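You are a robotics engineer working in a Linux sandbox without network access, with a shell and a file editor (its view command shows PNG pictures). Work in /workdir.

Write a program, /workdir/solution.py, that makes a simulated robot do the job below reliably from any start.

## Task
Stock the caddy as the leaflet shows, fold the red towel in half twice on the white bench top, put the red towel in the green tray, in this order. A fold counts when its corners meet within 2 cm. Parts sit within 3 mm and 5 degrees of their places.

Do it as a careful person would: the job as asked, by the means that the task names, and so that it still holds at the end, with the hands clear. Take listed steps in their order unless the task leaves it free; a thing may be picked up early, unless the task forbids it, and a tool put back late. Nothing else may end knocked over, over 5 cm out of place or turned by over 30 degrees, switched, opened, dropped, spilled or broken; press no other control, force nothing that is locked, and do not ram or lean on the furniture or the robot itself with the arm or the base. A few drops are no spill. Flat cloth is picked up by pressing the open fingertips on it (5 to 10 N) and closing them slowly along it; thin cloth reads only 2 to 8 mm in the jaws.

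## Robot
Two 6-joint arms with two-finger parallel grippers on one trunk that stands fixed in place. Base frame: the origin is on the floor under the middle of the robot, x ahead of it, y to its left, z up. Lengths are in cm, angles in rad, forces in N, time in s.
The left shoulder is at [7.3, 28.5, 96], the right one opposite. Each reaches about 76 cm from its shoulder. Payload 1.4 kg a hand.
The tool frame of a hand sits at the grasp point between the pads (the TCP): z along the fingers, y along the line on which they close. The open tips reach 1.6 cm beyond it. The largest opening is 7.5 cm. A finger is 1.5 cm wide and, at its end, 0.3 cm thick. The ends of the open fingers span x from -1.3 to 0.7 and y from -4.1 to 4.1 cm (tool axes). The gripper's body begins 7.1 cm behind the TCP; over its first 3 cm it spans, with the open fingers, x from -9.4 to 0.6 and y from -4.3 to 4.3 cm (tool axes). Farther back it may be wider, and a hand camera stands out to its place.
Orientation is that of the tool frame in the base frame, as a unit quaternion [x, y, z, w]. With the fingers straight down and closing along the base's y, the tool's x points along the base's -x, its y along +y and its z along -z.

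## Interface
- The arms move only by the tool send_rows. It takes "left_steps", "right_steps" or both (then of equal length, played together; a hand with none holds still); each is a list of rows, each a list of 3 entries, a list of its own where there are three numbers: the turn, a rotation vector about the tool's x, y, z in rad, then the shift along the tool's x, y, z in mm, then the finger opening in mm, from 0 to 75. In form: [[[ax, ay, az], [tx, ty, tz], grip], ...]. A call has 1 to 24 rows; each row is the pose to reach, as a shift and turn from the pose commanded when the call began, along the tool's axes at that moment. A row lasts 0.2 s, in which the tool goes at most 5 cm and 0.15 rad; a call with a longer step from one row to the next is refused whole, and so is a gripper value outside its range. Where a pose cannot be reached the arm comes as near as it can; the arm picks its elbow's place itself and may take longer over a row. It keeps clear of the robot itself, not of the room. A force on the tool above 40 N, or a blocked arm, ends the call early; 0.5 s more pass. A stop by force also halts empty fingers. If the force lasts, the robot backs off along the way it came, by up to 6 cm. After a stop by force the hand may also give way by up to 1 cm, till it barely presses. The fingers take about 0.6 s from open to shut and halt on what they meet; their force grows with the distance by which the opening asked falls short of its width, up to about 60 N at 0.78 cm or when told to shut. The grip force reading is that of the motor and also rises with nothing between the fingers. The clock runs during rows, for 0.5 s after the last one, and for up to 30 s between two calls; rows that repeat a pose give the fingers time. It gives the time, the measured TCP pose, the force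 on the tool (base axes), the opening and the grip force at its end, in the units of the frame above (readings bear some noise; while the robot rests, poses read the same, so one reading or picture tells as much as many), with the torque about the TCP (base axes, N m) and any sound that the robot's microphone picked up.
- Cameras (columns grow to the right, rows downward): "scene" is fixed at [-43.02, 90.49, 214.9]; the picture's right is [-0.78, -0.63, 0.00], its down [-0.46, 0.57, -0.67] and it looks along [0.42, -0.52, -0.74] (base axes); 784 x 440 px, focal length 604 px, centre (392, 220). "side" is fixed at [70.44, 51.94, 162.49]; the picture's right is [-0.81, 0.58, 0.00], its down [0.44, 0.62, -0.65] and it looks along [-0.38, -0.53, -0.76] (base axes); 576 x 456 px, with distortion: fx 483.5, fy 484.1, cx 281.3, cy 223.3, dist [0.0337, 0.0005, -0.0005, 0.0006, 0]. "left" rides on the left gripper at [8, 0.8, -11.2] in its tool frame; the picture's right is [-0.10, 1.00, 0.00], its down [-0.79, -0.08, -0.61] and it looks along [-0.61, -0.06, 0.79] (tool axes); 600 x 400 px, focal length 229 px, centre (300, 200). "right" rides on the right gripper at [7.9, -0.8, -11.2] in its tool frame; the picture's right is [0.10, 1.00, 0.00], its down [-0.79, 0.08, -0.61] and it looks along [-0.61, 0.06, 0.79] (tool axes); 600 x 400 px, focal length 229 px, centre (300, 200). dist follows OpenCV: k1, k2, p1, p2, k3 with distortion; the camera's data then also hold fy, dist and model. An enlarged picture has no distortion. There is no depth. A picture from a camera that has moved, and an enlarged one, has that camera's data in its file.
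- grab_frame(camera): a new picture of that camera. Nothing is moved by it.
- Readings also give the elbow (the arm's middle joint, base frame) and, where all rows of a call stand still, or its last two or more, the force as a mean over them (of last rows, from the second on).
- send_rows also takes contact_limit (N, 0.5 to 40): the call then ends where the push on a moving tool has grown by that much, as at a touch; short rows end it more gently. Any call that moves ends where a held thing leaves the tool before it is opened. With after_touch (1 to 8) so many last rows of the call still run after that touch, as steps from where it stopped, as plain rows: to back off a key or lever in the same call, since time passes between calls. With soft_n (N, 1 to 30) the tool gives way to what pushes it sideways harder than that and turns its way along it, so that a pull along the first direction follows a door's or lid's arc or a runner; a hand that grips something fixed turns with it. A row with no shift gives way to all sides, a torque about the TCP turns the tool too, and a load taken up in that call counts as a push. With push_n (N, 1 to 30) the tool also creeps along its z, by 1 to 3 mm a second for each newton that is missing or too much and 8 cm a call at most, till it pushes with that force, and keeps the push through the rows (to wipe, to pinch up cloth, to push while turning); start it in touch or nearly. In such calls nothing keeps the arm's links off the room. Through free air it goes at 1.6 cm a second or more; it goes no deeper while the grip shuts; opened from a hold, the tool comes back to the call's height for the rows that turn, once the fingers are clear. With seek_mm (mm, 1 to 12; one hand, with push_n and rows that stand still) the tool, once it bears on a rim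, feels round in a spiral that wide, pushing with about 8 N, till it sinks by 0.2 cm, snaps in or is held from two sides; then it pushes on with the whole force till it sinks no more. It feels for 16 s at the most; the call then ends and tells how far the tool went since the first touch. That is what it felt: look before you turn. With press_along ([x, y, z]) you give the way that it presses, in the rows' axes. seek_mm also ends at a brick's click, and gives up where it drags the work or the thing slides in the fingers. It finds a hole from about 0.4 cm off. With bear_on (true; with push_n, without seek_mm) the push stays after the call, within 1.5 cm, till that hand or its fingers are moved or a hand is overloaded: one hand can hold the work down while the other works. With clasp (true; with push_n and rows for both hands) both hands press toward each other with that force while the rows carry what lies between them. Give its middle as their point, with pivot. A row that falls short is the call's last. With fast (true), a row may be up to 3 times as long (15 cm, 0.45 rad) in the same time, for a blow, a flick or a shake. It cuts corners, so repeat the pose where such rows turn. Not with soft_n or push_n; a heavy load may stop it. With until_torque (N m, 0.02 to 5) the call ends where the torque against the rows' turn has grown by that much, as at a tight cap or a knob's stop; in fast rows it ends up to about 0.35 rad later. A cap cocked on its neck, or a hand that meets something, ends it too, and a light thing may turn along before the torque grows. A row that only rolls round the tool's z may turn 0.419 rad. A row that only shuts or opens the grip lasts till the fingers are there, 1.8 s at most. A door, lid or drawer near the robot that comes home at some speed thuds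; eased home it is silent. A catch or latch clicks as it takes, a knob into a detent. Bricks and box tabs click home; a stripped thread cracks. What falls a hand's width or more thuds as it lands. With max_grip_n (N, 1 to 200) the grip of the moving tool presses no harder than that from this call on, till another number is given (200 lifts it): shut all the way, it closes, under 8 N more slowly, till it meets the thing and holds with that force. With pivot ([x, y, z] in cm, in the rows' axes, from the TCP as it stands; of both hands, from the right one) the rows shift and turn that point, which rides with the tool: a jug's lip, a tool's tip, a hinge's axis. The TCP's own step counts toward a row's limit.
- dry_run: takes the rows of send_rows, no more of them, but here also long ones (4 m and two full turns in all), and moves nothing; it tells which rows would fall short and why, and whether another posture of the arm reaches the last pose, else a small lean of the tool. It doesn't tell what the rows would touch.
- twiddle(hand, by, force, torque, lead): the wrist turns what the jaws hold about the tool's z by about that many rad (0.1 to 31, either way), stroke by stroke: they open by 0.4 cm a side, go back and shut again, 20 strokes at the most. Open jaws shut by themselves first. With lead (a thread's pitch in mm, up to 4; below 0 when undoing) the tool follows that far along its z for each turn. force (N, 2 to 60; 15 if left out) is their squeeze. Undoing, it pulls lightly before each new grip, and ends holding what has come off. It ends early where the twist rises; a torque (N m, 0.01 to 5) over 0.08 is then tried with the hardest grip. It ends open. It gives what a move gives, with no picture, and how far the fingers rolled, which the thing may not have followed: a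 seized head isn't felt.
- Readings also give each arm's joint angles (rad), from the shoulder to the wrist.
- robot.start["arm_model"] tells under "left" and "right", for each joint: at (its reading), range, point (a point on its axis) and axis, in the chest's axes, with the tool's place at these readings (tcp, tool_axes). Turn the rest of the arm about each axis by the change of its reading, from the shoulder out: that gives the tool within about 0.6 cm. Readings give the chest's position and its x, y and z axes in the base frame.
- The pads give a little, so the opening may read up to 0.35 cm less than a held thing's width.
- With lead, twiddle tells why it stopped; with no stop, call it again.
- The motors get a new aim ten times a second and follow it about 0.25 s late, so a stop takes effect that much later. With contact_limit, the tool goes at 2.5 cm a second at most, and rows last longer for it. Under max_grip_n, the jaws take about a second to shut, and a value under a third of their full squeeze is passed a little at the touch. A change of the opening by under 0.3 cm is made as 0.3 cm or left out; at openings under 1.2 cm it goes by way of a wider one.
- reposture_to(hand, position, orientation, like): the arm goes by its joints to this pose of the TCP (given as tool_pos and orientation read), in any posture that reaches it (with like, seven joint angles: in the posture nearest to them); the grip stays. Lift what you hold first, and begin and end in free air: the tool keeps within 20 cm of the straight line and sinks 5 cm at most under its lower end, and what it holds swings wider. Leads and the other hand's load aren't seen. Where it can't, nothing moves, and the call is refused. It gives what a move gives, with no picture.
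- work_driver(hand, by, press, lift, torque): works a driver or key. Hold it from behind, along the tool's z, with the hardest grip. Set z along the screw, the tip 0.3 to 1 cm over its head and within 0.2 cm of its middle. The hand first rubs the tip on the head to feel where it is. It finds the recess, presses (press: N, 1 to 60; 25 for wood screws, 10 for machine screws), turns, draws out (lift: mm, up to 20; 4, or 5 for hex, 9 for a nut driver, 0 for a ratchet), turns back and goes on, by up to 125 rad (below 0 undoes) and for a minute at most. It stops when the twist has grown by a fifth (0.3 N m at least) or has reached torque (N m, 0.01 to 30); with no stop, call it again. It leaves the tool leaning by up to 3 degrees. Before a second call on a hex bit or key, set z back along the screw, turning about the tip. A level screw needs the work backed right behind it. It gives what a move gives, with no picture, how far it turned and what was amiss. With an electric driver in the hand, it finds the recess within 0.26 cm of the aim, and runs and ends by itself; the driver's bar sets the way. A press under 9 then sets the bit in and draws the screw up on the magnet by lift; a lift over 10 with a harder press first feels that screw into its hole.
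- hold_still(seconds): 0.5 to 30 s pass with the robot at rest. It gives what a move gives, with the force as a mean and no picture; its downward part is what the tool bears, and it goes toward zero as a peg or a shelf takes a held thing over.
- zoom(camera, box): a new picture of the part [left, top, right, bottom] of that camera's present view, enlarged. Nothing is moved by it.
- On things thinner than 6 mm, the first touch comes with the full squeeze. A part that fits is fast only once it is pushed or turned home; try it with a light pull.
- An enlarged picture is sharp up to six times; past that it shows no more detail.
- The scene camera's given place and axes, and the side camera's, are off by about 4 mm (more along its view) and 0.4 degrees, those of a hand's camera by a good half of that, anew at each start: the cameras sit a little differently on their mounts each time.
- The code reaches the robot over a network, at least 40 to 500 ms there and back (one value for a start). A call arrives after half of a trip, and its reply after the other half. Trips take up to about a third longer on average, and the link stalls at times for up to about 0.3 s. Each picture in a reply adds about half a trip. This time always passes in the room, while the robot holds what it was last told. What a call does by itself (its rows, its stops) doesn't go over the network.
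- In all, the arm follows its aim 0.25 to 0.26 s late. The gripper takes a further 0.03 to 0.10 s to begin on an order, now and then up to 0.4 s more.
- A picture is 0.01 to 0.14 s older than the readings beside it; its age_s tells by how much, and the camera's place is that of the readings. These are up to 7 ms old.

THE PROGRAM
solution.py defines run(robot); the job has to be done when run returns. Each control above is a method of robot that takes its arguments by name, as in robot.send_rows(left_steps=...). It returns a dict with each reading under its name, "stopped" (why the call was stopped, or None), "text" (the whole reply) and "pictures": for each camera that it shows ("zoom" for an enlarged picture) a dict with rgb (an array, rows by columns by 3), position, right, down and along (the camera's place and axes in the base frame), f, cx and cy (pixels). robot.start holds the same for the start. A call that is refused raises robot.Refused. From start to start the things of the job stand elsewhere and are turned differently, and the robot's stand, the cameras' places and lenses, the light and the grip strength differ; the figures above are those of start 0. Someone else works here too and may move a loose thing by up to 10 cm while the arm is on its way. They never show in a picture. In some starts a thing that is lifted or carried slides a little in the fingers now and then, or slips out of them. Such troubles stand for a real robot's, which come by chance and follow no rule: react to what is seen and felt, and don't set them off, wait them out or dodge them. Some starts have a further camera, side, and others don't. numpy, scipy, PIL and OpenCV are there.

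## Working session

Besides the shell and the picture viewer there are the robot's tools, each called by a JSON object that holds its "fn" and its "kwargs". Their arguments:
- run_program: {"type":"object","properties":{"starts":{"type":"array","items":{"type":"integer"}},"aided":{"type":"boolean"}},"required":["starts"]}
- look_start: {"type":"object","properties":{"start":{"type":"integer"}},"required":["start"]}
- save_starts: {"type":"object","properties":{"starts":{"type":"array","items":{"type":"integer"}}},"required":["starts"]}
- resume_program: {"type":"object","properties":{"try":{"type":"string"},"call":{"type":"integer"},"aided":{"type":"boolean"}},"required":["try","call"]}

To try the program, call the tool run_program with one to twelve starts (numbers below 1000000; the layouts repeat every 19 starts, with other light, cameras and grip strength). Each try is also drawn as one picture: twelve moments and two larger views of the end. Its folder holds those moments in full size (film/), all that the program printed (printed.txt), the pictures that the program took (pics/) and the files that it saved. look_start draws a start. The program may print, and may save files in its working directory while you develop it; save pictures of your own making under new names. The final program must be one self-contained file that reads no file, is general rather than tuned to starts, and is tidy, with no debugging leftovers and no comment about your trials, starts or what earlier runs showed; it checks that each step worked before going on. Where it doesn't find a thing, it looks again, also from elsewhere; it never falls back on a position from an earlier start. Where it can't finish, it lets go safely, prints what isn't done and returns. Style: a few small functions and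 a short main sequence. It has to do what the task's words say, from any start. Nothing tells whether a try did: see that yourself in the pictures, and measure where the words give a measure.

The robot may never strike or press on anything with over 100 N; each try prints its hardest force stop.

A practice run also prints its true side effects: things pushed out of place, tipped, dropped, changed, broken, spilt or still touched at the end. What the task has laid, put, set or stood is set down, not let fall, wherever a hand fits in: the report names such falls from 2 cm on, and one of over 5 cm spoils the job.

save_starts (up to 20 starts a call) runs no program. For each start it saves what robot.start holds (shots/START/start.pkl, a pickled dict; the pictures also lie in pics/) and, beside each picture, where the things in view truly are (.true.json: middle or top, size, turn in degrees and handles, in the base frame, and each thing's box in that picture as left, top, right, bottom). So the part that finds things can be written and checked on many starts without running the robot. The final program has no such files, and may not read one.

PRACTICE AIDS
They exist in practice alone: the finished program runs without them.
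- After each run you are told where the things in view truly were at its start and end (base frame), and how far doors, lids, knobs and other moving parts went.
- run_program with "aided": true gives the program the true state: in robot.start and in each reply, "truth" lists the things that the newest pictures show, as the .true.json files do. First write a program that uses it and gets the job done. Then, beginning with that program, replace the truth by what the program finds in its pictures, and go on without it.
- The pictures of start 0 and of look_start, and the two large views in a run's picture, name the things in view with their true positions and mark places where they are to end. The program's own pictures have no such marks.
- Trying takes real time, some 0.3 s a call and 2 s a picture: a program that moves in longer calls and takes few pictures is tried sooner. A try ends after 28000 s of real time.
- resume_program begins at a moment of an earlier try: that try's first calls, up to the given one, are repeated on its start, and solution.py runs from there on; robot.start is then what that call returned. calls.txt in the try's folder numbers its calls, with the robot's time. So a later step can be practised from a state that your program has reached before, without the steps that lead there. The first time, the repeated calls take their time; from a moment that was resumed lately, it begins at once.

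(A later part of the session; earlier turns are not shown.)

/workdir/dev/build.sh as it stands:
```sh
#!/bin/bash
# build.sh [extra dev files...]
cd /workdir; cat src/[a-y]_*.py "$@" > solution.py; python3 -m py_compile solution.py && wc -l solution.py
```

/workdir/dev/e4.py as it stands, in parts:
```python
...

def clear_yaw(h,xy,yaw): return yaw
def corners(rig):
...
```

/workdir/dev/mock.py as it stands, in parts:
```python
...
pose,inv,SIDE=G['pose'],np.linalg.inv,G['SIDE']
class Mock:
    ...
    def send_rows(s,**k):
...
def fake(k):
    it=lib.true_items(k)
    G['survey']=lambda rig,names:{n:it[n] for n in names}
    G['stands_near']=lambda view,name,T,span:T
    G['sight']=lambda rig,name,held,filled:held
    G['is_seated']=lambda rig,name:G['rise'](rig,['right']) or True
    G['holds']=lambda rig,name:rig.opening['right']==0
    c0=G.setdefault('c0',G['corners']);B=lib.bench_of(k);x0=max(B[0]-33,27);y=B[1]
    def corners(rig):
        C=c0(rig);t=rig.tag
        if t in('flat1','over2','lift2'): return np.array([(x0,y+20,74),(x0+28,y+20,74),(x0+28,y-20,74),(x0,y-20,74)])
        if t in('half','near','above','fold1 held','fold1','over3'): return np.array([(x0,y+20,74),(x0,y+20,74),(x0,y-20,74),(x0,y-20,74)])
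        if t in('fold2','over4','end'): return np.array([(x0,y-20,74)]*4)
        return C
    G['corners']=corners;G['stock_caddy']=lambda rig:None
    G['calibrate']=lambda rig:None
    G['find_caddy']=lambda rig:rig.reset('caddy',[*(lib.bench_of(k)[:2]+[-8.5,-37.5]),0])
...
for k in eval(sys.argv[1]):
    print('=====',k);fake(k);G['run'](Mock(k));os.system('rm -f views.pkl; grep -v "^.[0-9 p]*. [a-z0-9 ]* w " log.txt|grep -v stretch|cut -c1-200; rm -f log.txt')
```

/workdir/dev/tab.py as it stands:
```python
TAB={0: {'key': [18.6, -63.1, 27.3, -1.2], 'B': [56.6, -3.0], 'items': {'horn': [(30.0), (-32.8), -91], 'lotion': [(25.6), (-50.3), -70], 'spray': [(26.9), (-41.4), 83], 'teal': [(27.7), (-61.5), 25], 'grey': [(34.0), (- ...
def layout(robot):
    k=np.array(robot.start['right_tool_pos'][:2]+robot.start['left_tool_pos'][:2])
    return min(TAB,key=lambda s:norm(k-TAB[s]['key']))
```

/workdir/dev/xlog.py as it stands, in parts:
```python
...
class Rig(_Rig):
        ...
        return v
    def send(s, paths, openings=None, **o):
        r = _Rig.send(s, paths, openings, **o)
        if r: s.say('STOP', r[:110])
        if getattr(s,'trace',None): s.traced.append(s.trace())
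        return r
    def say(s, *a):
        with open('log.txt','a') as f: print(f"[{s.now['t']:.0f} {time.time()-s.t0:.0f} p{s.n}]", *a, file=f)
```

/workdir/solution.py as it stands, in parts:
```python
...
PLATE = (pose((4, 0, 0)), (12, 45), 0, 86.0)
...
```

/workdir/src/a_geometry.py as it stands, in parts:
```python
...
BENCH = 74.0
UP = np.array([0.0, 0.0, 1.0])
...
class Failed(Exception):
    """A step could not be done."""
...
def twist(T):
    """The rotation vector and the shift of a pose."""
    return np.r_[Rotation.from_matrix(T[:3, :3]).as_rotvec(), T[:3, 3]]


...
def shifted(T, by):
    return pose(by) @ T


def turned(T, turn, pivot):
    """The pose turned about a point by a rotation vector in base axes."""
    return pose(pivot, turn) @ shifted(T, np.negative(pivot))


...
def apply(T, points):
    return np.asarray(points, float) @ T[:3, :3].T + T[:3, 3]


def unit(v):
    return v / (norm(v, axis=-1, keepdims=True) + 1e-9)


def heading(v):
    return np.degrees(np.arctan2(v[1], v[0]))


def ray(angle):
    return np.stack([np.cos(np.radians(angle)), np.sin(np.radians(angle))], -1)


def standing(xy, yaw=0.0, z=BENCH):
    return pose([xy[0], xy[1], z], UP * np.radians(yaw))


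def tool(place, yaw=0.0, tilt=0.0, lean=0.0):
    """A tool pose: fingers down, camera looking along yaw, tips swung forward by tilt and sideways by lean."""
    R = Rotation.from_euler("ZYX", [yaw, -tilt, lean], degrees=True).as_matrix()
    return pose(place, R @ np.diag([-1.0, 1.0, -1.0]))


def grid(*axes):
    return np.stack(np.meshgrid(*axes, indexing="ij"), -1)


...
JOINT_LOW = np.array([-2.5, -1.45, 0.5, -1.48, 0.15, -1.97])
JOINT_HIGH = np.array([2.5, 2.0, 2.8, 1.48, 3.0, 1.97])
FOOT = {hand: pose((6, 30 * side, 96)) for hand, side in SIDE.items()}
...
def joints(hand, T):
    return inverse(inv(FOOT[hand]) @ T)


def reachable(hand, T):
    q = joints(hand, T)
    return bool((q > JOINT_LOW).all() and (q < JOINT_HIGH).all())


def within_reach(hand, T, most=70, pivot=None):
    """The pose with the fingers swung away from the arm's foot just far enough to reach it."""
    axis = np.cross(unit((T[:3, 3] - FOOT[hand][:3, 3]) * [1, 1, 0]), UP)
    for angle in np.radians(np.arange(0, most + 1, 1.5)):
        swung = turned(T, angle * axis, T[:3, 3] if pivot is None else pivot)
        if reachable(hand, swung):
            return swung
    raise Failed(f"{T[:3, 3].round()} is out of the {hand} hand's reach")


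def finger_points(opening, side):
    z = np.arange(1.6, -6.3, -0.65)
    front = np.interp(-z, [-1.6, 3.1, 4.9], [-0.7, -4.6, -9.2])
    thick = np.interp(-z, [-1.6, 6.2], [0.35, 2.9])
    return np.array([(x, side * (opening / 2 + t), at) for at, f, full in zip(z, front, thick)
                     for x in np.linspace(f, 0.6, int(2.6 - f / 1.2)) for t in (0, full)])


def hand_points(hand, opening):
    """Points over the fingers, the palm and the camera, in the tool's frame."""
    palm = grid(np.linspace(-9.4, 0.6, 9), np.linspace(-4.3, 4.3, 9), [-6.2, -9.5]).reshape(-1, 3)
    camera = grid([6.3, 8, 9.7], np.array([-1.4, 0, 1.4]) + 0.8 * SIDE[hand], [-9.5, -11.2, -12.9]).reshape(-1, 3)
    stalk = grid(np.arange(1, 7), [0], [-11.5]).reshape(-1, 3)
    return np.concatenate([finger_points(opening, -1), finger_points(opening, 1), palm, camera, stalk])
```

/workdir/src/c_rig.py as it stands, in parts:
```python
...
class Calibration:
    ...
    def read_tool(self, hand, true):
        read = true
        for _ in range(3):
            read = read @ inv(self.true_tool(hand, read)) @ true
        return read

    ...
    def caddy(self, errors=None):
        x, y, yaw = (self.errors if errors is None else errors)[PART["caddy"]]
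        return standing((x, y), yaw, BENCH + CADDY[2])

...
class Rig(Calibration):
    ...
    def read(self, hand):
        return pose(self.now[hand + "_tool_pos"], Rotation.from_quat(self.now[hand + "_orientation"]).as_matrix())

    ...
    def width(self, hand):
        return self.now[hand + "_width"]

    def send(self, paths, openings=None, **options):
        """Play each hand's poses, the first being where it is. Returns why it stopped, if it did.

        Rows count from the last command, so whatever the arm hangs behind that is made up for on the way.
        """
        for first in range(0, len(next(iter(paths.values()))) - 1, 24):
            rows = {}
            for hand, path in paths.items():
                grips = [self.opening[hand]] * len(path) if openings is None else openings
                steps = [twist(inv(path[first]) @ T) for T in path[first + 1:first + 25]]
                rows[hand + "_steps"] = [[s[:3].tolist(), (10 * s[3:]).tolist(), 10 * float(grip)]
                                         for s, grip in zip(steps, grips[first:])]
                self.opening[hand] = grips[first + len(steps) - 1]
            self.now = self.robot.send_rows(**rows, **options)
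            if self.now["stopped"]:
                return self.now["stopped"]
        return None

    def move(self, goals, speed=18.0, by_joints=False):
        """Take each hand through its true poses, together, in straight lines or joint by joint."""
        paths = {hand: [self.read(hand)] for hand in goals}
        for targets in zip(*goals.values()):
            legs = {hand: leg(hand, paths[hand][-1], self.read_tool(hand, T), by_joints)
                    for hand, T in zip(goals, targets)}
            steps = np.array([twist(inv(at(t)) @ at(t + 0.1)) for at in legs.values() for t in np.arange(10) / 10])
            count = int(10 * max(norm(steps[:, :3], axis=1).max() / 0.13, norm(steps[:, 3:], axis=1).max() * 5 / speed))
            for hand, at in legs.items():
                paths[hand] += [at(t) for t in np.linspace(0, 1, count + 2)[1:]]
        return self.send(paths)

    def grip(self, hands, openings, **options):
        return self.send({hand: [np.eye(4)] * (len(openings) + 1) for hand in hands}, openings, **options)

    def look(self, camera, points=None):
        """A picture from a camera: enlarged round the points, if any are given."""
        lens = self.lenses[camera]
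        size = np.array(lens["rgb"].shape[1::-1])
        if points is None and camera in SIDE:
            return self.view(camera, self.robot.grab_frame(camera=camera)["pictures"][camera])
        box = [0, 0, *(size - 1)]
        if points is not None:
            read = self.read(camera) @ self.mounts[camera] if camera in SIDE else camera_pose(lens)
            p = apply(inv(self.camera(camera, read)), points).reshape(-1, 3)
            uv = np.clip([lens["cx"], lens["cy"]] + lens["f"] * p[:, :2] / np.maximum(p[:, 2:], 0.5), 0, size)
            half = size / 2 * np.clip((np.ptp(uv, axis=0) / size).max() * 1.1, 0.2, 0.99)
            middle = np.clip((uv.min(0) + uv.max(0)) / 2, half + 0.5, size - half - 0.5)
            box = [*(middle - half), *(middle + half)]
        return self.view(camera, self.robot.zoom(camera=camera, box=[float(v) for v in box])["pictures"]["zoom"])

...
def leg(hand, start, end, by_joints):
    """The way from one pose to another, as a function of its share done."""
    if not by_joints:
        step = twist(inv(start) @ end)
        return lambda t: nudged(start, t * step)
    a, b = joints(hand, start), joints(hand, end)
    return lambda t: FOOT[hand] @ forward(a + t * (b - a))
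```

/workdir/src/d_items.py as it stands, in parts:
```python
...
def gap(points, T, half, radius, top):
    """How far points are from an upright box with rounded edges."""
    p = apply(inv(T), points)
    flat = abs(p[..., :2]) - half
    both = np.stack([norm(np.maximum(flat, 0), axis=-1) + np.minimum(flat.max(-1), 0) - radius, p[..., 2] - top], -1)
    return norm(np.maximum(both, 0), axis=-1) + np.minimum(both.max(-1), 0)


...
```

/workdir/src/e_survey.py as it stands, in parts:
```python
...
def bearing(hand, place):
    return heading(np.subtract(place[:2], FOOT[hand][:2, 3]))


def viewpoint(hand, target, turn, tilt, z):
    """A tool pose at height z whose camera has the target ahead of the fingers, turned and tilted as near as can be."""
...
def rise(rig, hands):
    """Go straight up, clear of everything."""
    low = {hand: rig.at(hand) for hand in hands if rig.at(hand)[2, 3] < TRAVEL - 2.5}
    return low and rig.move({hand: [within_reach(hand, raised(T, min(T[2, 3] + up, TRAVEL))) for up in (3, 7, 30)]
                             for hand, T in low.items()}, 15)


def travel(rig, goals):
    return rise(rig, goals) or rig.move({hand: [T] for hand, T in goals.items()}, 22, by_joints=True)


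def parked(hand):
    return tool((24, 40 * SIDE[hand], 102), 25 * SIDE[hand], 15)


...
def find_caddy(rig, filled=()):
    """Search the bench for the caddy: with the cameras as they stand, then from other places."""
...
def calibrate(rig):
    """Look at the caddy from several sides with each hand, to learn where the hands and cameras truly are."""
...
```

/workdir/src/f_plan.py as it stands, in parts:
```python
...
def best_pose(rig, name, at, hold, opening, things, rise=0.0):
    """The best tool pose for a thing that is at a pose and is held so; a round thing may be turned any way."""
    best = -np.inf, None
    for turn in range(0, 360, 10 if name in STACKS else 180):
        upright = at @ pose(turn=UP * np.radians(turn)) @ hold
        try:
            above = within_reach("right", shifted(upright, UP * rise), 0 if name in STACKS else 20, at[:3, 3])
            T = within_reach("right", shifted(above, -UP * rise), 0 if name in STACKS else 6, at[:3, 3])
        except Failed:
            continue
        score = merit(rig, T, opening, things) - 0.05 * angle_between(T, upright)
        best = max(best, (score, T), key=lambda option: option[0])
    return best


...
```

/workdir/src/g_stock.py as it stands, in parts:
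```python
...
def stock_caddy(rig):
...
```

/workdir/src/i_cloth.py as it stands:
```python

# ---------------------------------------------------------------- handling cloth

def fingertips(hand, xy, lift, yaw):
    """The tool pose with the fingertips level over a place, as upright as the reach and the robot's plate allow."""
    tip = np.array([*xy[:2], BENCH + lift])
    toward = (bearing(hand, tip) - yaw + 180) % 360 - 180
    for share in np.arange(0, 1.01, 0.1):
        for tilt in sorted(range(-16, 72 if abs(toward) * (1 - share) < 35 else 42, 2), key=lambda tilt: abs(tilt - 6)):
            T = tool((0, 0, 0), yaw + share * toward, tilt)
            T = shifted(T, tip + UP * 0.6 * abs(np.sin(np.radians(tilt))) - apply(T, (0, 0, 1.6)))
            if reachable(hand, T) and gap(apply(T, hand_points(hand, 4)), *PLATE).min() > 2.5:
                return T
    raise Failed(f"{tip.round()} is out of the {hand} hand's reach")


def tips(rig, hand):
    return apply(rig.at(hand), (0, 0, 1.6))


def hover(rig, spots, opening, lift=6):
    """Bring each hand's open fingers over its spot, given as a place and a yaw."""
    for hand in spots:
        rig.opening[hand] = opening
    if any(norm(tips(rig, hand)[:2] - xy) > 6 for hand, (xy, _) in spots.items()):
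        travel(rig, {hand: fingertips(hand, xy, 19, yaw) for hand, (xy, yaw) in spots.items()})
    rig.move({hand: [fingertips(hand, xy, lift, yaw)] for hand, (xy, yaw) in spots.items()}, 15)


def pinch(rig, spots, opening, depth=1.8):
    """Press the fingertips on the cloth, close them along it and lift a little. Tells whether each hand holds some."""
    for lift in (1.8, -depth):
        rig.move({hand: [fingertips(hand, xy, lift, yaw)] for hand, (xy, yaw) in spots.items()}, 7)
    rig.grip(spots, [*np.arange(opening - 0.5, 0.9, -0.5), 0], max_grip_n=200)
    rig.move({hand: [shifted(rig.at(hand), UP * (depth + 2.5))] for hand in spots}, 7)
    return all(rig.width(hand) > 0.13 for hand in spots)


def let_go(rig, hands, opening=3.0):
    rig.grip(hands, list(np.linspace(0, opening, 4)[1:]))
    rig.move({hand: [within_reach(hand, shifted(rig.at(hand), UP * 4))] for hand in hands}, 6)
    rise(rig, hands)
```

View /workdir/v/a.png

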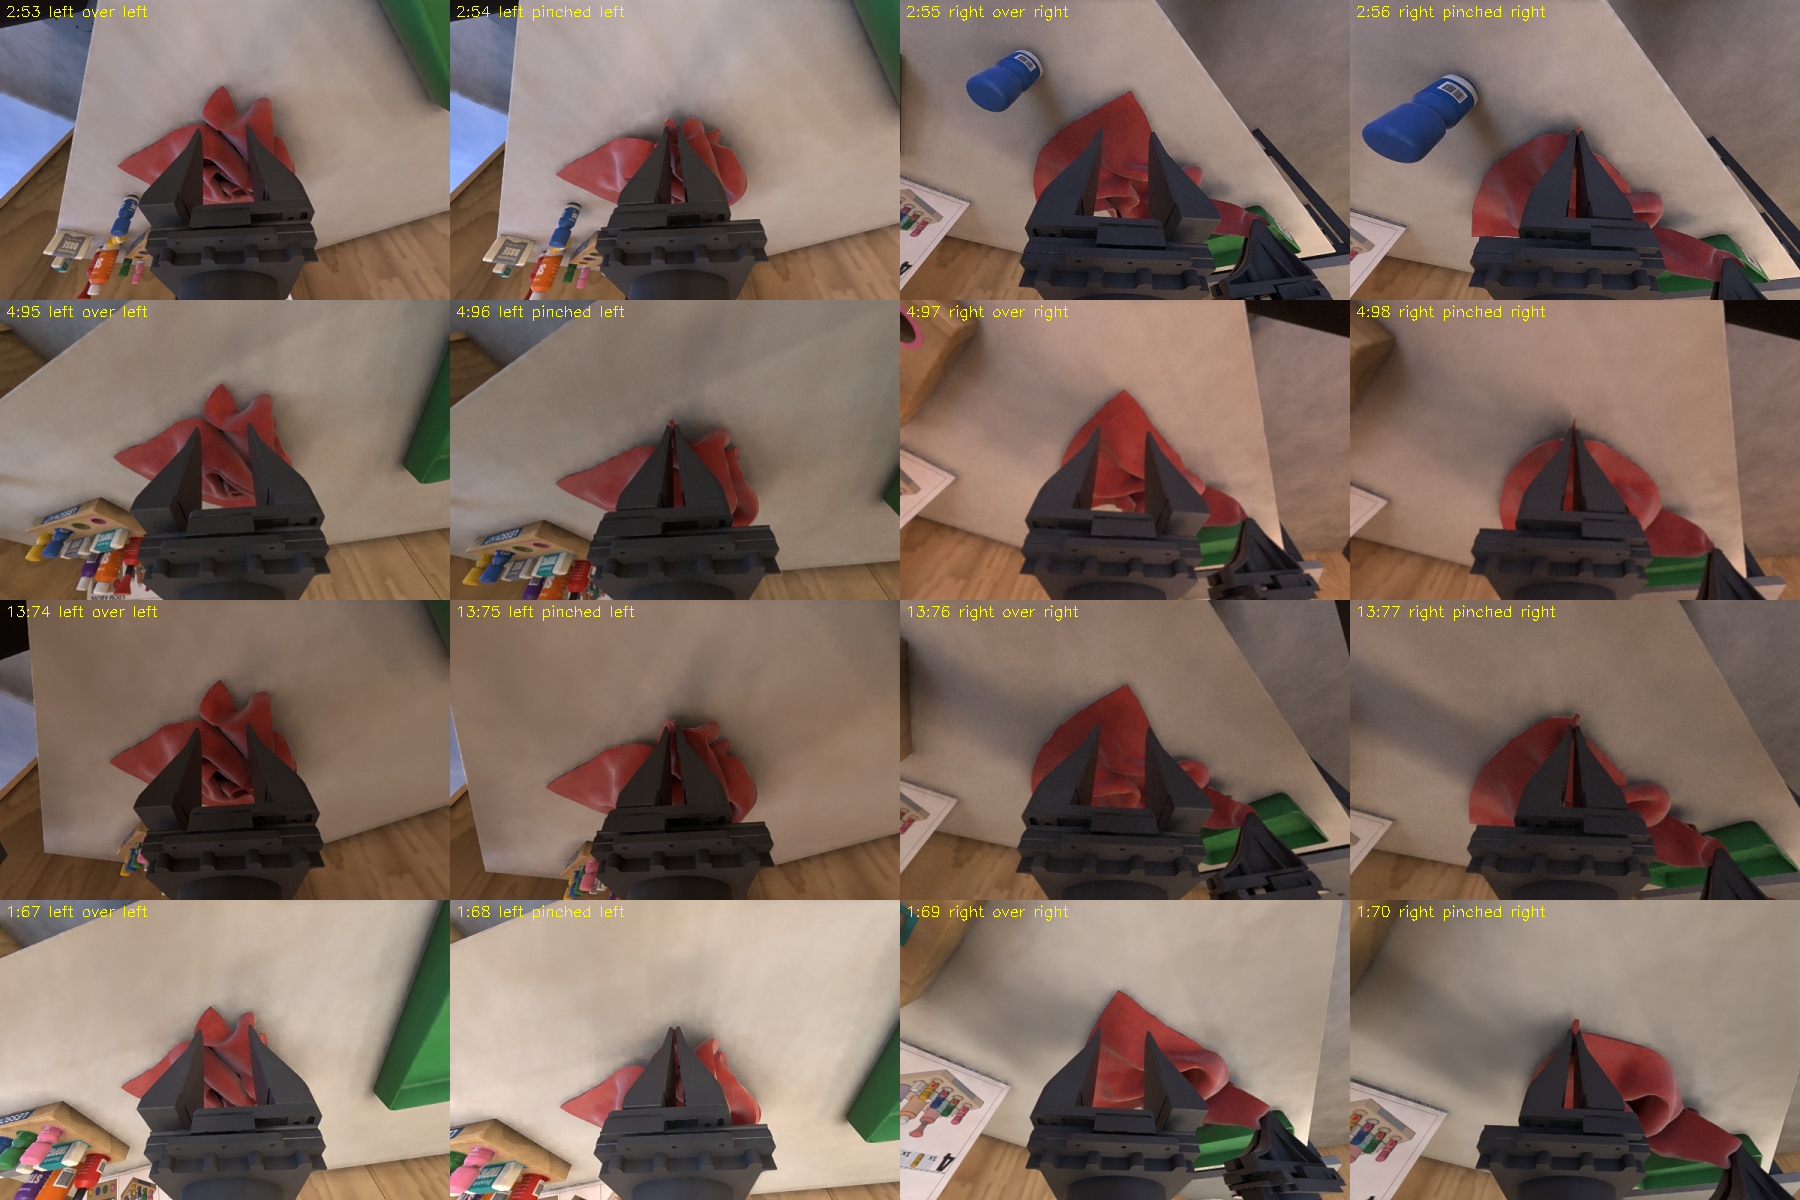

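```bash
cd /workdir; python3 - <<'E'
def sub(f,a,b):
    s=open(f).read();assert s.count(a)==1,(f,a,s.count(a));open(f,'w').write(s.replace(a,b))
s=open('src/c_rig.py').read()
a=s.index('    def send(');b=s.index('    def look(')
s=s[:a]+'''    def send(self, paths, openings=None, **options):
        """Play each hand's poses, the first being where it is. Returns why it stopped, if it did.

        Rows count from the last command, so whatever the arm hangs behind that is made up for on the way.
        """
        rows = {}
        for hand, path in paths.items():
            grips = [self.opening[hand]] * len(path) if openings is None else openings
            steps = [twist(inv(path[0]) @ T) for T in path[1:]]
            rows[hand + "_steps"] = [[s[:3].tolist(), (10 * s[3:]).tolist(), 10 * float(grip)] for s, grip in zip(steps, grips)]
            self.opening[hand] = grips[-1]
        self.now = self.robot.send_rows(**rows, **options)
        return self.now["stopped"]

    def move(self, goals, speed=18.0, by_joints=False):
        """Take each hand through its true poses, together, in straight lines or joint by joint."""
        for _ in range(12):
            paths, passed = {hand: [self.read(hand)] for hand in goals}, []
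            for k, targets in enumerate(zip(*goals.values())):
                legs = {hand: leg(hand, paths[hand][-1], self.read_tool(hand, T), by_joints) for hand, T in zip(goals, targets)}
                steps = np.array([twist(inv(at(t)) @ at(t + 0.1)) for at in legs.values() for t in np.arange(10) / 10])
                count = int(10 * max(norm(steps[:, :3], axis=1).max() / 0.13, norm(steps[:, 3:], axis=1).max() * 5 / speed))
                for hand, at in legs.items():
                    paths[hand] += [at(t) for t in np.linspace(0, 1, count + 2)[1:]]
                passed += [k] * count + [k + 1]
            stopped = self.send({hand: path[:25] for hand, path in paths.items()})
            if stopped or len(passed) <= 24:
                return stopped
            goals = {hand: poses[passed[23]:] for hand, poses in goals.items()}
        return "the way is blocked"

    def grip(self, hands, openings, **options):
        return self.send({hand: [np.eye(4)] * (len(openings) + 1) for hand in hands}, openings, **options)

'''+s[b:]
open('src/c_rig.py','w').write(s)
open('src/i_cloth.py','w').write('''

# ---------------------------------------------------------------- handling cloth

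def jaws(hand, xy, lift, yaw, lean=0.0, most=60):
    """The tool pose with the fingertips over a place, as upright as reach and the robot's body allow; None if there is none."""
    tip = np.array([*xy[:2], BENCH + lift])
    for tilt in sorted(range(-16, most + 1, 2), key=lambda tilt: abs(tilt - 4)):
        T = tool((0, 0, 0), yaw, tilt, lean)
        T = shifted(T, tip + UP * 0.6 * abs(np.sin(np.radians(tilt))) - apply(T, (0, 0, 1.6)))
        if reachable(hand, T) and min(gap(apply(T, hand_points(hand, 4)), *box).min() for box in (PLATE, POST[hand])) > 2.5:
            return T
    return None


def fingertips(hand, xy, lift, yaw, lean=0.0):
    """The same, with the yaw giving way toward the arm's own direction where it must."""
    toward = (bearing(hand, xy) - yaw + 180) % 360 - 180
    for share in np.arange(0, 1.01, 0.1):
        T = jaws(hand, xy, lift, yaw + share * toward, lean, 70 if abs(toward) * (1 - share) < 35 else 40)
        if T is not None:
            return T
    raise Failed(f"{np.round(xy)} is out of the {hand} hand's reach")


def tips(rig, hand):
    return apply(rig.at(hand), (0, 0, 1.6))


def hover(rig, spots, opening, lift=6):
    """Bring each hand's open fingers over its spot, given as a place and a yaw."""
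    for hand in spots:
        rig.opening[hand] = opening
    if any(norm(tips(rig, hand)[:2] - xy) > 6 for hand, (xy, _) in spots.items()):
        travel(rig, {hand: fingertips(hand, xy, 19, yaw) for hand, (xy, yaw) in spots.items()})
    rig.move({hand: [fingertips(hand, xy, lift, yaw)] for hand, (xy, yaw) in spots.items()}, 15)


def pinch(rig, spots, opening, depth=1.8):
    """Press the fingertips on the cloth, close them along it and lift a little. Tells whether each hand holds some."""
    for lift in (2.0, -depth):
        rig.move({hand: [fingertips(hand, xy, lift, yaw)] for hand, (xy, yaw) in spots.items()}, 7)
    if rig.grip(spots, [*np.arange(opening - 0.5, 0.9, -0.5), 0], max_grip_n=200):
        rig.move({hand: [shifted(rig.at(hand), -UP * depth)] for hand in spots}, 10)
        rig.grip(spots, [0])
    rig.move({hand: [shifted(rig.at(hand), UP * (depth + 2.5))] for hand in spots}, 7)
    return all(rig.width(hand) > 0.13 for hand in spots)


def let_go(rig, hands, opening=3.0, back=(0, 0)):
    rig.grip(hands, list(np.linspace(0, opening, 4)[1:]))
    rig.move({hand: [within_reach(hand, shifted(rig.at(hand), [*back, 4]))] for hand in hands}, 6)
    rise(rig, hands)
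''')
sub('dev/xlog.py',"        if r: s.say('STOP', r[:110])\n","        if r: s.say('STOP', r[:110])\n        for l in s.now['text'].split('\\n'):\n            if 'out of reach' in l or 'sound' in l or 'heard' in l: s.say('NOTE', l[:5], l[-110:], s.tag)\n")
s=open('dev/e4.py').read()
open('dev/wr.py','w').write(s[:s.index('def clear_yaw')])
E
cat > dev/e5.py <<'E'

def corners(rig):
    t=[t for t in rig.now['truth'] if t['name']=='red towel']
    if t: rig.tw=t[0]
    return apply(rig.off,rig.tw['own_corners'])
def report(rig,tag,cams=()):
    C=corners(rig);rig.tag=tag;rig.extra=dict(off=rig.off)
    for c in cams:
        if c in rig.lenses: rig.look(c,None if c in SIDE and rig.width(c)<7.2 else grid([C[:,0].min()-12,C[:,0].max()+14],[C[:,1].min()-12,C[:,1].max()+14],[74,max(80,tips(rig,'left')[2] if rig.width('left')<2.5 else 0)]).reshape(-1,3))
    C=corners(rig);rig.say(tag,'w',rig.width('left'),rig.width('right'),' | '.join(' '.join('%.1f'%v for v in c) for c in C),rig.tw['lies_open'],rig.tw['top_z'],'tips',*[tips(rig,h).round(1) for h in SIDE if rig.width(h)<2.5])
    return C
def overview(rig,tag,m=None):
    C=corners(rig);m=np.array([(C[:,0].min()+C[:,0].max())/2-6,C[:,1].mean(),74]) if m is None else np.r_[m,74]
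    for h in SIDE: rig.opening[h]=7.5
    travel(rig,{'left':viewpoint('left',m,-.5*bearing('left',m),12,103),'right':getattr(rig,'obs',parked('right'))});return report(rig,tag,('left','side')+(('right',) if hasattr(rig,'obs') else ()))
def lay_path(L,lam,drag=1.):
    return [(L+2+5*drag,L+3,0),(L+1+3*drag,L-1,0),(L-3,L-5,.3*lam),(L*.42,L*.36,.7*lam),(2.5,3.2,lam),(0,1.6,lam)]
def x_towel(rig,s,var):
    B=apply(rig.off,[*TAB[s]['B'],74]);yc=B[1]-1;xf=max(B[0]-33.5,25.5);x0=max(B[0]-33,27)
    Y={'left':-45,'right':45}
    def both(x,z,w,lean=0): return {h:fingertips(h,(x,yc+SIDE[h]*w/2),z,Y[h],SIDE[h]*lean) for h in SIDE}
    def run_(L,speed=11): return rig.move({h:[l[h] for l in L] for h in SIDE},speed)
    C=overview(rig,'start');m=np.array(apply(rig.off,rig.tw['centre']))
    u=unit((C[0]-C[3])[:2]);v=np.array([u[1],-u[0]])
    for h,k,ins,op in (('left',0,var['in0'],3.6),('right',3,1.6,4.0)):
        C=corners(rig);d=unit((m-C[k])[:2]);xy=C[k][:2]+ins*d;sp={h:(xy,np.clip(heading(d),-50,50))}
        hover(rig,sp,op);report(rig,'over '+h,(h,))
        pinch(rig,sp,op);report(rig,'pinched '+h)
        if h=='left': rig.move({h:[fingertips(h,xy+u*max(2,22-norm(C[0]-C[3])),3,heading(v),-20)]},8)
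    def spread():
        run_([both(x0+6,16,min(33,norm(tips(rig,'left')-tips(rig,'right'))+8)),both(x0+8,31,33)])
        for k in range(7):
            a=norm(tips(rig,'left')-tips(rig,'right'));run_([both(x0+8,31,a+1.4)],5);b=norm(tips(rig,'left')-tips(rig,'right'))
            if b-a<.7 or b>38.2: break
        w=b-.5;run_([both(x0+8,31,b-1.2)],5);report(rig,'hang1',('side',))
        run_([both(xf+31,30,w)]);run_([both(xf+27,25,w),both(xf+15,13,w),both(xf+5,3.5,w),both(xf+1.8,1.2,w)]);report(rig,'laid1')
        run_([both(xf+1.3,.5,w)],5);let_go(rig,SIDE,3,(-1.5,0));return overview(rig,'flat1')
    C=spread()
    def repinch(C,iu):
        near=C[[0,3]];G={}
        for k,h in enumerate(SIDE):
            u=unit((near[1-k]-near[k])[:2]);v=np.array([-u[1],u[0]])*SIDE[h];G[h]=(near[k][:2]+iu*(u+v),heading(u+v))
        hover(rig,G,var['op1']);report(rig,'over2',SIDE);pinch(rig,G,var['op1']);report(rig,'lift2')
    if var['f1']=='M':
        if rig.tw['lies_open']<.97: repinch(C,1.1);C=spread()
        E={'left':(C[0]+C[1])[:2]/2,'right':(C[2]+C[3])[:2]/2};u=unit(E['left']-E['right'])
        G={h:(E[h]-SIDE[h]*u*1.6,heading(-SIDE[h]*u)) for h in SIDE};w=norm(E['left']-E['right'])-3.2;Y={'left':-90,'right':90}
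        hover(rig,G,4.5);pinch(rig,G,4.5);report(rig,'lift2',SIDE)
        xm=(E['left'][0]+E['right'][0])/2;run_([both(xm,8,w),both(xm,17,w)],8);report(rig,'hang2',('side','left','right'))
        run_([both(xf+7+d,z,w,l) for d,z,l in lay_path(13,30)],9);report(rig,'fold1 held',('side',))
        let_go(rig,SIDE,4.5,(-4,0))
    else:
        iu=var['iu'];repinch(C,iu);w=40.4-2*iu-.4;xs=max(x0-3,24)
        run_([both(x0+6,12,w),both(x0+4,31.5,w),both(xs,29.5,w)]);report(rig,'hang2',('side',))
        run_([both(xs+2,24.5,w),both(xs+var['drag'],21,w),both(xs+var['drag']+11,11,w)]);C=report(rig,'half',('side','left','right'))
        def over(d,z):
            C=corners(rig);low=C[[1,2]];u=unit((low[0]-low[1])[:2]);v=np.array([u[1],-u[0]])
            return {h:fingertips(h,low.mean(0)[:2]+SIDE[h]*w/2*u+v*d,z,Y[h]) for h in SIDE}
        run_([over(11,10.5),over(7,7)],8);report(rig,'near',('left','right'))
        run_([over(3,3.5),over(iu-.4,1.8)],6);report(rig,'above');run_([over(iu-.4,.8)],5);report(rig,'fold1 held')
        let_go(rig,SIDE,3,(-1,0))
    C=overview(rig,'fold1');rig.say('F1',(C[0]-C[1]).round(1),(C[3]-C[2]).round(1))
    L=C[:2].mean(0)[:2];R=C[2:].mean(0)[:2];u=unit(L-R);v=np.array([u[1],-u[0]])*(-1 if var['f1']=='M' else 1)
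    p=(L+R)/2+var['al']*v;yaw=heading(u)-90;sp={'left':(p,yaw)};op=var['op2']
    rig.obs=viewpoint('right',np.r_[p+[0,8],80],0,48,96);travel(rig,{'right':rig.obs})
    hover(rig,sp,op);report(rig,'over3',('left',));pinch(rig,sp,op);report(rig,'lift3',('left','right'))
    rig.move({'left':[fingertips('left',p,10,yaw),fingertips('left',p,22,yaw)]},8);report(rig,'hang3',('right','side','left'))
    a=ray(var['dir']);E=np.array([x0+8,B[1]+14]) if var['dir']<135 else np.array([x0+6,B[1]+10]);sg=1 if var['dir']<135 else -1;yaw=var['dir']-90*sg
    P=[fingertips('left',E+0-a*d,z,yaw,-sg*l) for d,z,l in lay_path(17,30)]
    rig.move({'left':P[:1]},12);report(rig,'hang4',('right',));rig.move({'left':P[1:]},8);report(rig,'fold2 held',('right','side'))
    if var['t']!='keep':
        let_go(rig,['left'],5,a*5);C=overview(rig,'fold2',E-a*8-[4,0]);rig.say('F2',(C-C.mean(0)).round(1).tolist())
        lam,op=var['t'],7.0;yaw=var['dir']-90;K=E+a*((C.mean(0)[:2]-E)@a+18.3)
        if jaws('left',K,3,yaw,-lam,20) is None: yaw+=180;lam=-lam;rig.say('flip')
        def face(depth,z,w):
            c=np.r_[-a*np.cos(np.radians(lam)),abs(np.sin(np.radians(lam)))];t=np.r_[K-a*depth,z]+c*(w/2+.3)
            return fingertips('left',t[:2],t[2],yaw,-lam)
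        rig.opening['left']=op;travel(rig,{'left':face(-3,14,op)});rig.move({'left':[face(-3,2,op)]},10);rig.move({'left':[face(-2.5,-.5,op)]},5);report(rig,'over4',('right',))
        d=1.5 if abs(lam)>45 else .5 if abs(lam)>25 else -.5
        rig.move({'left':[face(d,-.5,op)]},4);report(rig,'under4',('right','left'))
        W=[6.3,5.6,4.9,4.2,3.5,2.8,2.1,1.4];T0=rig.read('left');F0=face(d,0,op)
        rig.send({'left':[T0]+[shifted(T0,(face(d+.25*(op-w),0,w)-F0)[:3,3]) for w in W+[1.4]]},W+[0]);report(rig,'pinch4',('right','left'))
        p=tips(rig,'left')[:2];rig.move({'left':[fingertips('left',p-a*d_,z,yaw,-lam*f) for d_,z,f in ((1,5,.8),(7,13,.4),(13,24,0))]},8)
    else:
        p=tips(rig,'left')[:2];rig.move({'left':[fingertips('left',p-a*d_,z,yaw,-sg*30*f) for d_,z,f in ((1,5,.8),(7,13,.4),(13,24,0))]},8)
    report(rig,'lift4',('right','side'))
    tr=B[:2]+[-17,36];E=tr+[-7,0];a=ray(180);y2=90 if -45<(yaw+180)%360-180 else -90;sg=np.sign(y2)
    P=[fingertips('left',E-a*d,z+.4,y2,-sg*l) for d,z,l in [(19.5,23,0)]+lay_path(17,28,.2)[1:]]
    rig.move({'left':[fingertips('left',(tips(rig,'left')[:2]+tr)/2,24,(yaw+y2)/2 if abs(yaw-y2)<180 else y2)]+P[:1]},12);report(rig,'hang5',('side',))
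    rig.move({'left':P[1:]},8);report(rig,'tray held',('side',))
    let_go(rig,['left'],4.5,a*2);C=overview(rig,'end',tr-[3,0]);rig.say('END',(C-C.mean(0)).round(1).tolist(),'tray',tr)
ST=[18,2,0,15,9,12,14,7,3,5,6,8]
def VAR(s):
    i=ST.index(s%19)
    return dict(in0=[1.0,1.3][i%2],f1='HHM'[i%3],iu=[1.3,1.0][i//3%2],op1=[4.5,3.6][i//3%2],drag=[9,12][i//6],op2=[5.5,7][i//2%2],al=[7,5.5][i//4%2],dir=[95,95,95,180][i%4],t=[55,35,'keep',55,12,68][i%6])
def run(robot):
    rig=Rig(robot);s=layout(robot)
    try:
        rig.tag='find';find_caddy(rig);rig.tag='cal';calibrate(rig)
        rig.off=rig.caddy()@inv(standing(np.add(TAB[s]['B'],[-8.5,-37.5]),0,77));rig.say('layout',s,VAR(s),rig.off[:2,3])
        try: stock_caddy(rig);rig.say('STOCKED')
        except Failed as e: rig.say('FAILED',e);travel(rig,{'right':tool((20,-70,98),-70,10)});rig.grip(['right'],[7.5])
        travel(rig,{'right':parked('right')});x_towel(rig,s,VAR(s))
    except Exception: rig.say(traceback.format_exc())
E
python3 - <<'E'
s=open('/workdir/dev/mock.py').read()
a=s.index("    def corners(rig):");b=s.index("    G['corners']=corners")
s=s[:a]+'''    def corners(rig):
        C=c0(rig);t=rig.tag;var=G['VAR'](k);rig.tw['lies_open']=.99
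        if t in('flat1','over2','lift2'): return np.array([(x0,y+20,74),(x0+28,y+20,74),(x0+28,y-20,74),(x0,y-20,74)])
        x=x0+(17 if var['f1']=='M' else 5)
        if t in('half','near','above','fold1 held','fold1','over3'): return np.array([(x,y+20,74),(x,y+20,74),(x,y-20,74),(x,y-20,74)])
        if t in('fold2 held','fold2','over4','end'): return np.array([(x0+2,y-4,74) if var['dir']<135 else (x0+23,y+3,74)]*4)
        return C
'''+s[b:]
s=s.replace("G['stock_caddy']=lambda rig:None","G['stock_caddy']=G['stock_caddy'] if len(sys.argv)>2 else lambda rig:None")
s=s.replace('''grep -v "^.[0-9 p]*. [a-z0-9 ]* w " log.txt|grep -v stretch''','''grep -v "^.[0-9 p]*. [a-z0-9 ]* w \\\\|F1\\\\|F2\\\\|END" log.txt''')
open('/workdir/dev/mock.py','w').write(s)
E
dev/build.sh dev/xlog.py dev/tab.py dev/wr.py dev/e5.py; cd dev; time python3 mock.py "[18,2,0,15,9,12,14,7,3,5,6,8]" 2>&1 | cut -c1-220 | head -120
```

```text
1248 solution.py
[0 0 p0] layout 18 {'in0': 1.0, 'f1': 'H', 'iu': 1.3, 'op1': 4.5, 'drag': 9, 'op2': 5.5, 'al': 7, 'dir': 95, 't': 55} [0. 0.]
[0 0 p0] STOCKED
[0 0 p0] layout 2 {'in0': 1.3, 'f1': 'H', 'iu': 1.3, 'op1': 4.5, 'drag': 9, 'op2': 5.5, 'al': 7, 'dir': 95, 't': 35} [0. 0.]
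[0 0 p0] STOCKED
[0 0 p0] layout 0 {'in0': 1.0, 'f1': 'M', 'iu': 1.3, 'op1': 4.5, 'drag': 9, 'op2': 7, 'al': 7, 'dir': 95, 't': 'keep'} [0. 0.]
[0 0 p0] STOCKED
[63 0 p13] Traceback (most recent call last):
  File "solution.py", line 1247, in run
    travel(rig,{'right':parked('right')});x_towel(rig,s,VAR(s))
                                          ~~~~~~~^^^^^^^^^^^^^^
  File "solution.py", line 1195, in x_towel
    let_go(rig,SIDE,4.5,(-4,0))
    ~~~~~~^^^^^^^^^^^^^^^^^^^^^
  File "solution.py", line 1076, in let_go
    rig.move({hand: [within_reach(hand, shifted(rig.at(hand), [*back, 4]))] for hand in hands}, 6)
                     ~~~~~~~~~~~~^^^^^^^^^^^^^^^^^^^^^^^^^^^^^^^^^^^^^^^^^
  File "solution.py", line 137, in within_reach
    raise Failed(f"{T[:3, 3].round()} is out of the {hand} hand's reach")
Failed: [ 28. -22.  81.] is out of the right hand's reach

[0 0 p0] layout 15 {'in0': 1.3, 'f1': 'H', 'iu': 1.0, 'op1': 3.6, 'drag': 9, 'op2': 7, 'al': 7, 'dir': 180, 't': 55} [0. 0.]
[0 0 p0] STOCKED
[102 1 p29] flip
[0 0 p0] layout 9 {'in0': 1.0, 'f1': 'H', 'iu': 1.0, 'op1': 3.6, 'drag': 9, 'op2': 5.5, 'al': 5.5, 'dir': 95, 't': 12} [0. 0.]
[0 0 p0] STOCKED
[0 0 p0] layout 12 {'in0': 1.3, 'f1': 'M', 'iu': 1.0, 'op1': 3.6, 'drag': 9, 'op2': 5.5, 'al': 5.5, 'dir': 95, 't': 68} [0. 0.]
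[0 0 p0] STOCKED
[0 0 p0] layout 14 {'in0': 1.0, 'f1': 'H', 'iu': 1.3, 'op1': 4.5, 'drag': 12, 'op2': 7, 'al': 5.5, 'dir': 95, 't': 55} [0. 0.]
[0 0 p0] STOCKED
[0 0 p0] layout 7 {'in0': 1.3, 'f1': 'H', 'iu': 1.3, 'op1': 4.5, 'drag': 12, 'op2': 7, 'al': 5.5, 'dir': 180, 't': 35} [0. 0.]
[0 0 p0] STOCKED
[104 1 p29] flip
[127 1 p38] Traceback (most recent call last):
  File "solution.py", line 1247, in run
    travel(rig,{'right':parked('right')});x_towel(rig,s,VAR(s))
                                          ~~~~~~~^^^^^^^^^^^^^^
  File "solution.py", line 1235, in x_towel
    ~~~~~~^^^^^^^^^^^^^^^^^^^^^^
  File "solution.py", line 1076, in let_go
    rig.move({hand: [within_reach(hand, shifted(rig.at(hand), [*back, 4]))] for hand in hands}, 6)
                     ~~~~~~~~~~~~^^^^^^^^^^^^^^^^^^^^^^^^^^^^^^^^^^^^^^^^^
  File "solution.py", line 137, in within_reach
    raise Failed(f"{T[:3, 3].round()} is out of the {hand} hand's reach")
Failed: [30. 43. 81.] is out of the left hand's reach

[0 0 p0] layout 3 {'in0': 1.0, 'f1': 'M', 'iu': 1.3, 'op1': 4.5, 'drag': 12, 'op2': 5.5, 'al': 7, 'dir': 95, 't': 'keep'} [0. 0.]
[0 0 p0] STOCKED
[0 0 p0] layout 5 {'in0': 1.3, 'f1': 'H', 'iu': 1.0, 'op1': 3.6, 'drag': 12, 'op2': 5.5, 'al': 7, 'dir': 95, 't': 55} [0. 0.]
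[0 0 p0] STOCKED
[0 0 p0] layout 6 {'in0': 1.0, 'f1': 'H', 'iu': 1.0, 'op1': 3.6, 'drag': 12, 'op2': 7, 'al': 7, 'dir': 95, 't': 12} [0. 0.]
[0 0 p0] STOCKED
[0 0 p0] layout 8 {'in0': 1.3, 'f1': 'M', 'iu': 1.0, 'op1': 3.6, 'drag': 12, 'op2': 7, 'al': 7, 'dir': 180, 't': 68} [0. 0.]
[0 0 p0] STOCKED
[100 1 p27] flip
[104 1 p27] Traceback (most recent call last):
  File "solution.py", line 1247, in run
    travel(rig,{'right':parked('right')});x_towel(rig,s,VAR(s))
                                          ~~~~~~~^^^^^^^^^^^^^^
  File "solution.py", line 1222, in x_towel
    rig.opening['left']=op;travel(rig,{'left':face(-3,14,op)});rig.move({'left':[face(-3,2,op)]},10);rig.move({'left':[face(-2.5,-.5,op)]},5);report(rig,'over4',('right',))
                                                                                 ~~~~^^^^^^^^^
  File "solution.py", line 1221, in face
    return fingertips('left',t[:2],t[2],yaw,-lam)
  File "solution.py", line 1047, in fingertips
    raise Failed(f"{np.round(xy)} is out of the {hand} hand's reach")
Failed: [32. 12.] is out of the left hand's reach

===== 18
===== 2
===== 0
===== 15
===== 9
===== 12
===== 14
===== 7
  !!limit left [51.4 43.4 96.1] [0.31 0.84 0.69 1.53 1.25 1.45]
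===== 3
===== 5
===== 6
===== 8
real	0m14.280s
user	0m13.425s
sys	0m1.047s
```

```bash
cd /workdir; python3 - <<'E'
def sub(f,a,b):
    s=open(f).read();assert s.count(a)==1,(f,a,s.count(a));open(f,'w').write(s.replace(a,b))
sub('src/a_geometry.py','''swung away from the arm's foot just far enough to reach it."""''','''swung away from the arm's foot, or toward it, just far enough to reach it."""''')
sub('src/a_geometry.py','''for angle in np.radians(np.arange(0, most + 1, 1.5)):''','''for angle in np.radians(sorted(np.arange(-(most // 3) * 1.5, most + 1, 1.5), key=abs)):''')
sub('src/i_cloth.py','''yaw + share * toward, lean, 70''','''yaw + share * toward, lean * (1 - share), 70''')
sub('dev/e5.py',"dir=[95,95,95,180][i%4],t=[55,35,'keep',55,12,68][i%6])","dir=180 if i in(1,4,8) else 95,t=[55,35,'keep',55,12,68][i%6])")
E
dev/build.sh dev/xlog.py dev/tab.py dev/wr.py dev/e5.py; cd dev; time python3 mock.py "[18,2,0,15,9,12,14,7,3,5,6,8]" 1 2>&1 | grep -v "sight\|lower\|take\|seated\|survey\|layout" | cut -c1-220 | head -60
```

```text
1248 solution.py
[200 8 p9] STOCKED
[200 6 p9] STOCKED
[199 7 p9] STOCKED
[196 7 p9] STOCKED
[199 8 p9] STOCKED
[201 8 p9] STOCKED
[197 7 p9] STOCKED
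[207 9 p9] STOCKED
[200 7 p9] STOCKED
[200 7 p9] STOCKED
[199 7 p9] STOCKED
[100 3 p5] FAILED [ 53. -30.  85.] is out of the right hand's reach
===== 18
===== 2
  !!limit left [62.4 22.4 90.1] [-0.11  1.19  0.3   1.27  1.28  0.88]
===== 0
===== 15
===== 9
===== 12
===== 14
===== 7
===== 3
===== 5
===== 6
===== 8
real	1m37.858s
user	1m36.552s
sys	0m1.512s
```

```bash
cd /workdir; python3 - <<'E'
def sub(f,a,b):
    s=open(f).read();assert s.count(a)==1,(f,a,s.count(a));open(f,'w').write(s.replace(a,b))
s=open('src/a_geometry.py').read()
a=s.index('def reachable');b=s.index('def finger_points')
s=s[:a]+'''def reachable(hand, T, slack=0.0):
    q = joints(hand, T)
    return bool((q > JOINT_LOW - slack).all() and (q < JOINT_HIGH + slack).all())


def within_reach(hand, T, most=70, pivot=None, slacks=(0.0, 0.08)):
    """The pose with the fingers swung away from the arm's foot, or toward it, just far enough to reach it."""
    axis = np.cross(unit((T[:3, 3] - FOOT[hand][:3, 3]) * [1, 1, 0]), UP)
    for slack in slacks:
        for angle in np.radians(sorted(np.arange(-(most // 3) * 1.5, most + 1, 1.5), key=abs)):
            swung = turned(T, angle * axis, T[:3, 3] if pivot is None else pivot)
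            if reachable(hand, swung, slack):
                return swung
    raise Failed(f"{T[:3, 3].round()} is out of the {hand} hand's reach")


'''+s[b:]
open('src/a_geometry.py','w').write(s)
sub('src/f_plan.py','''else 20, at[:3, 3])''','''else 20, at[:3, 3], [0])''')
sub('src/f_plan.py','''else 6, at[:3, 3])''','''else 6, at[:3, 3], [0])''')
E
dev/build.sh dev/xlog.py dev/tab.py dev/wr.py dev/e5.py; cd dev; time python3 mock.py "[8,1,4,10,11,13,16,17]" 1 2>&1 | grep -v "sight\|lower\|take\|seated\|survey\|layout" | cut -c1-220 | grep "FAIL\|STOCK\|limit\|==="
```

```text
1249 solution.py
[201 8 p9] STOCKED
===== 8
  !!limit right [ 53.1 -30.5  93.7] [0.28 0.48 1.7  0.65 0.44 2.06]
  !!limit right [ 53.1 -30.5  92.3] [0.27 0.56 1.59 0.8  0.48 2.06]
  !!limit right [ 53.1 -30.5  85.1] [0.23 1.11 0.82 1.54 0.63 1.96]
  !!limit right [ 53.1 -30.5  85.2] [0.27 0.68 1.7  0.57 0.48 2.06]
  !!limit right [ 53.1 -30.5  85.7] [0.28 0.63 1.82 0.38 0.44 2.06]
===== 1
===== 4
===== 10
===== 11
===== 13
===== 16
===== 17
real	0m9.653s
user	0m9.663s
sys	0m0.197s
```

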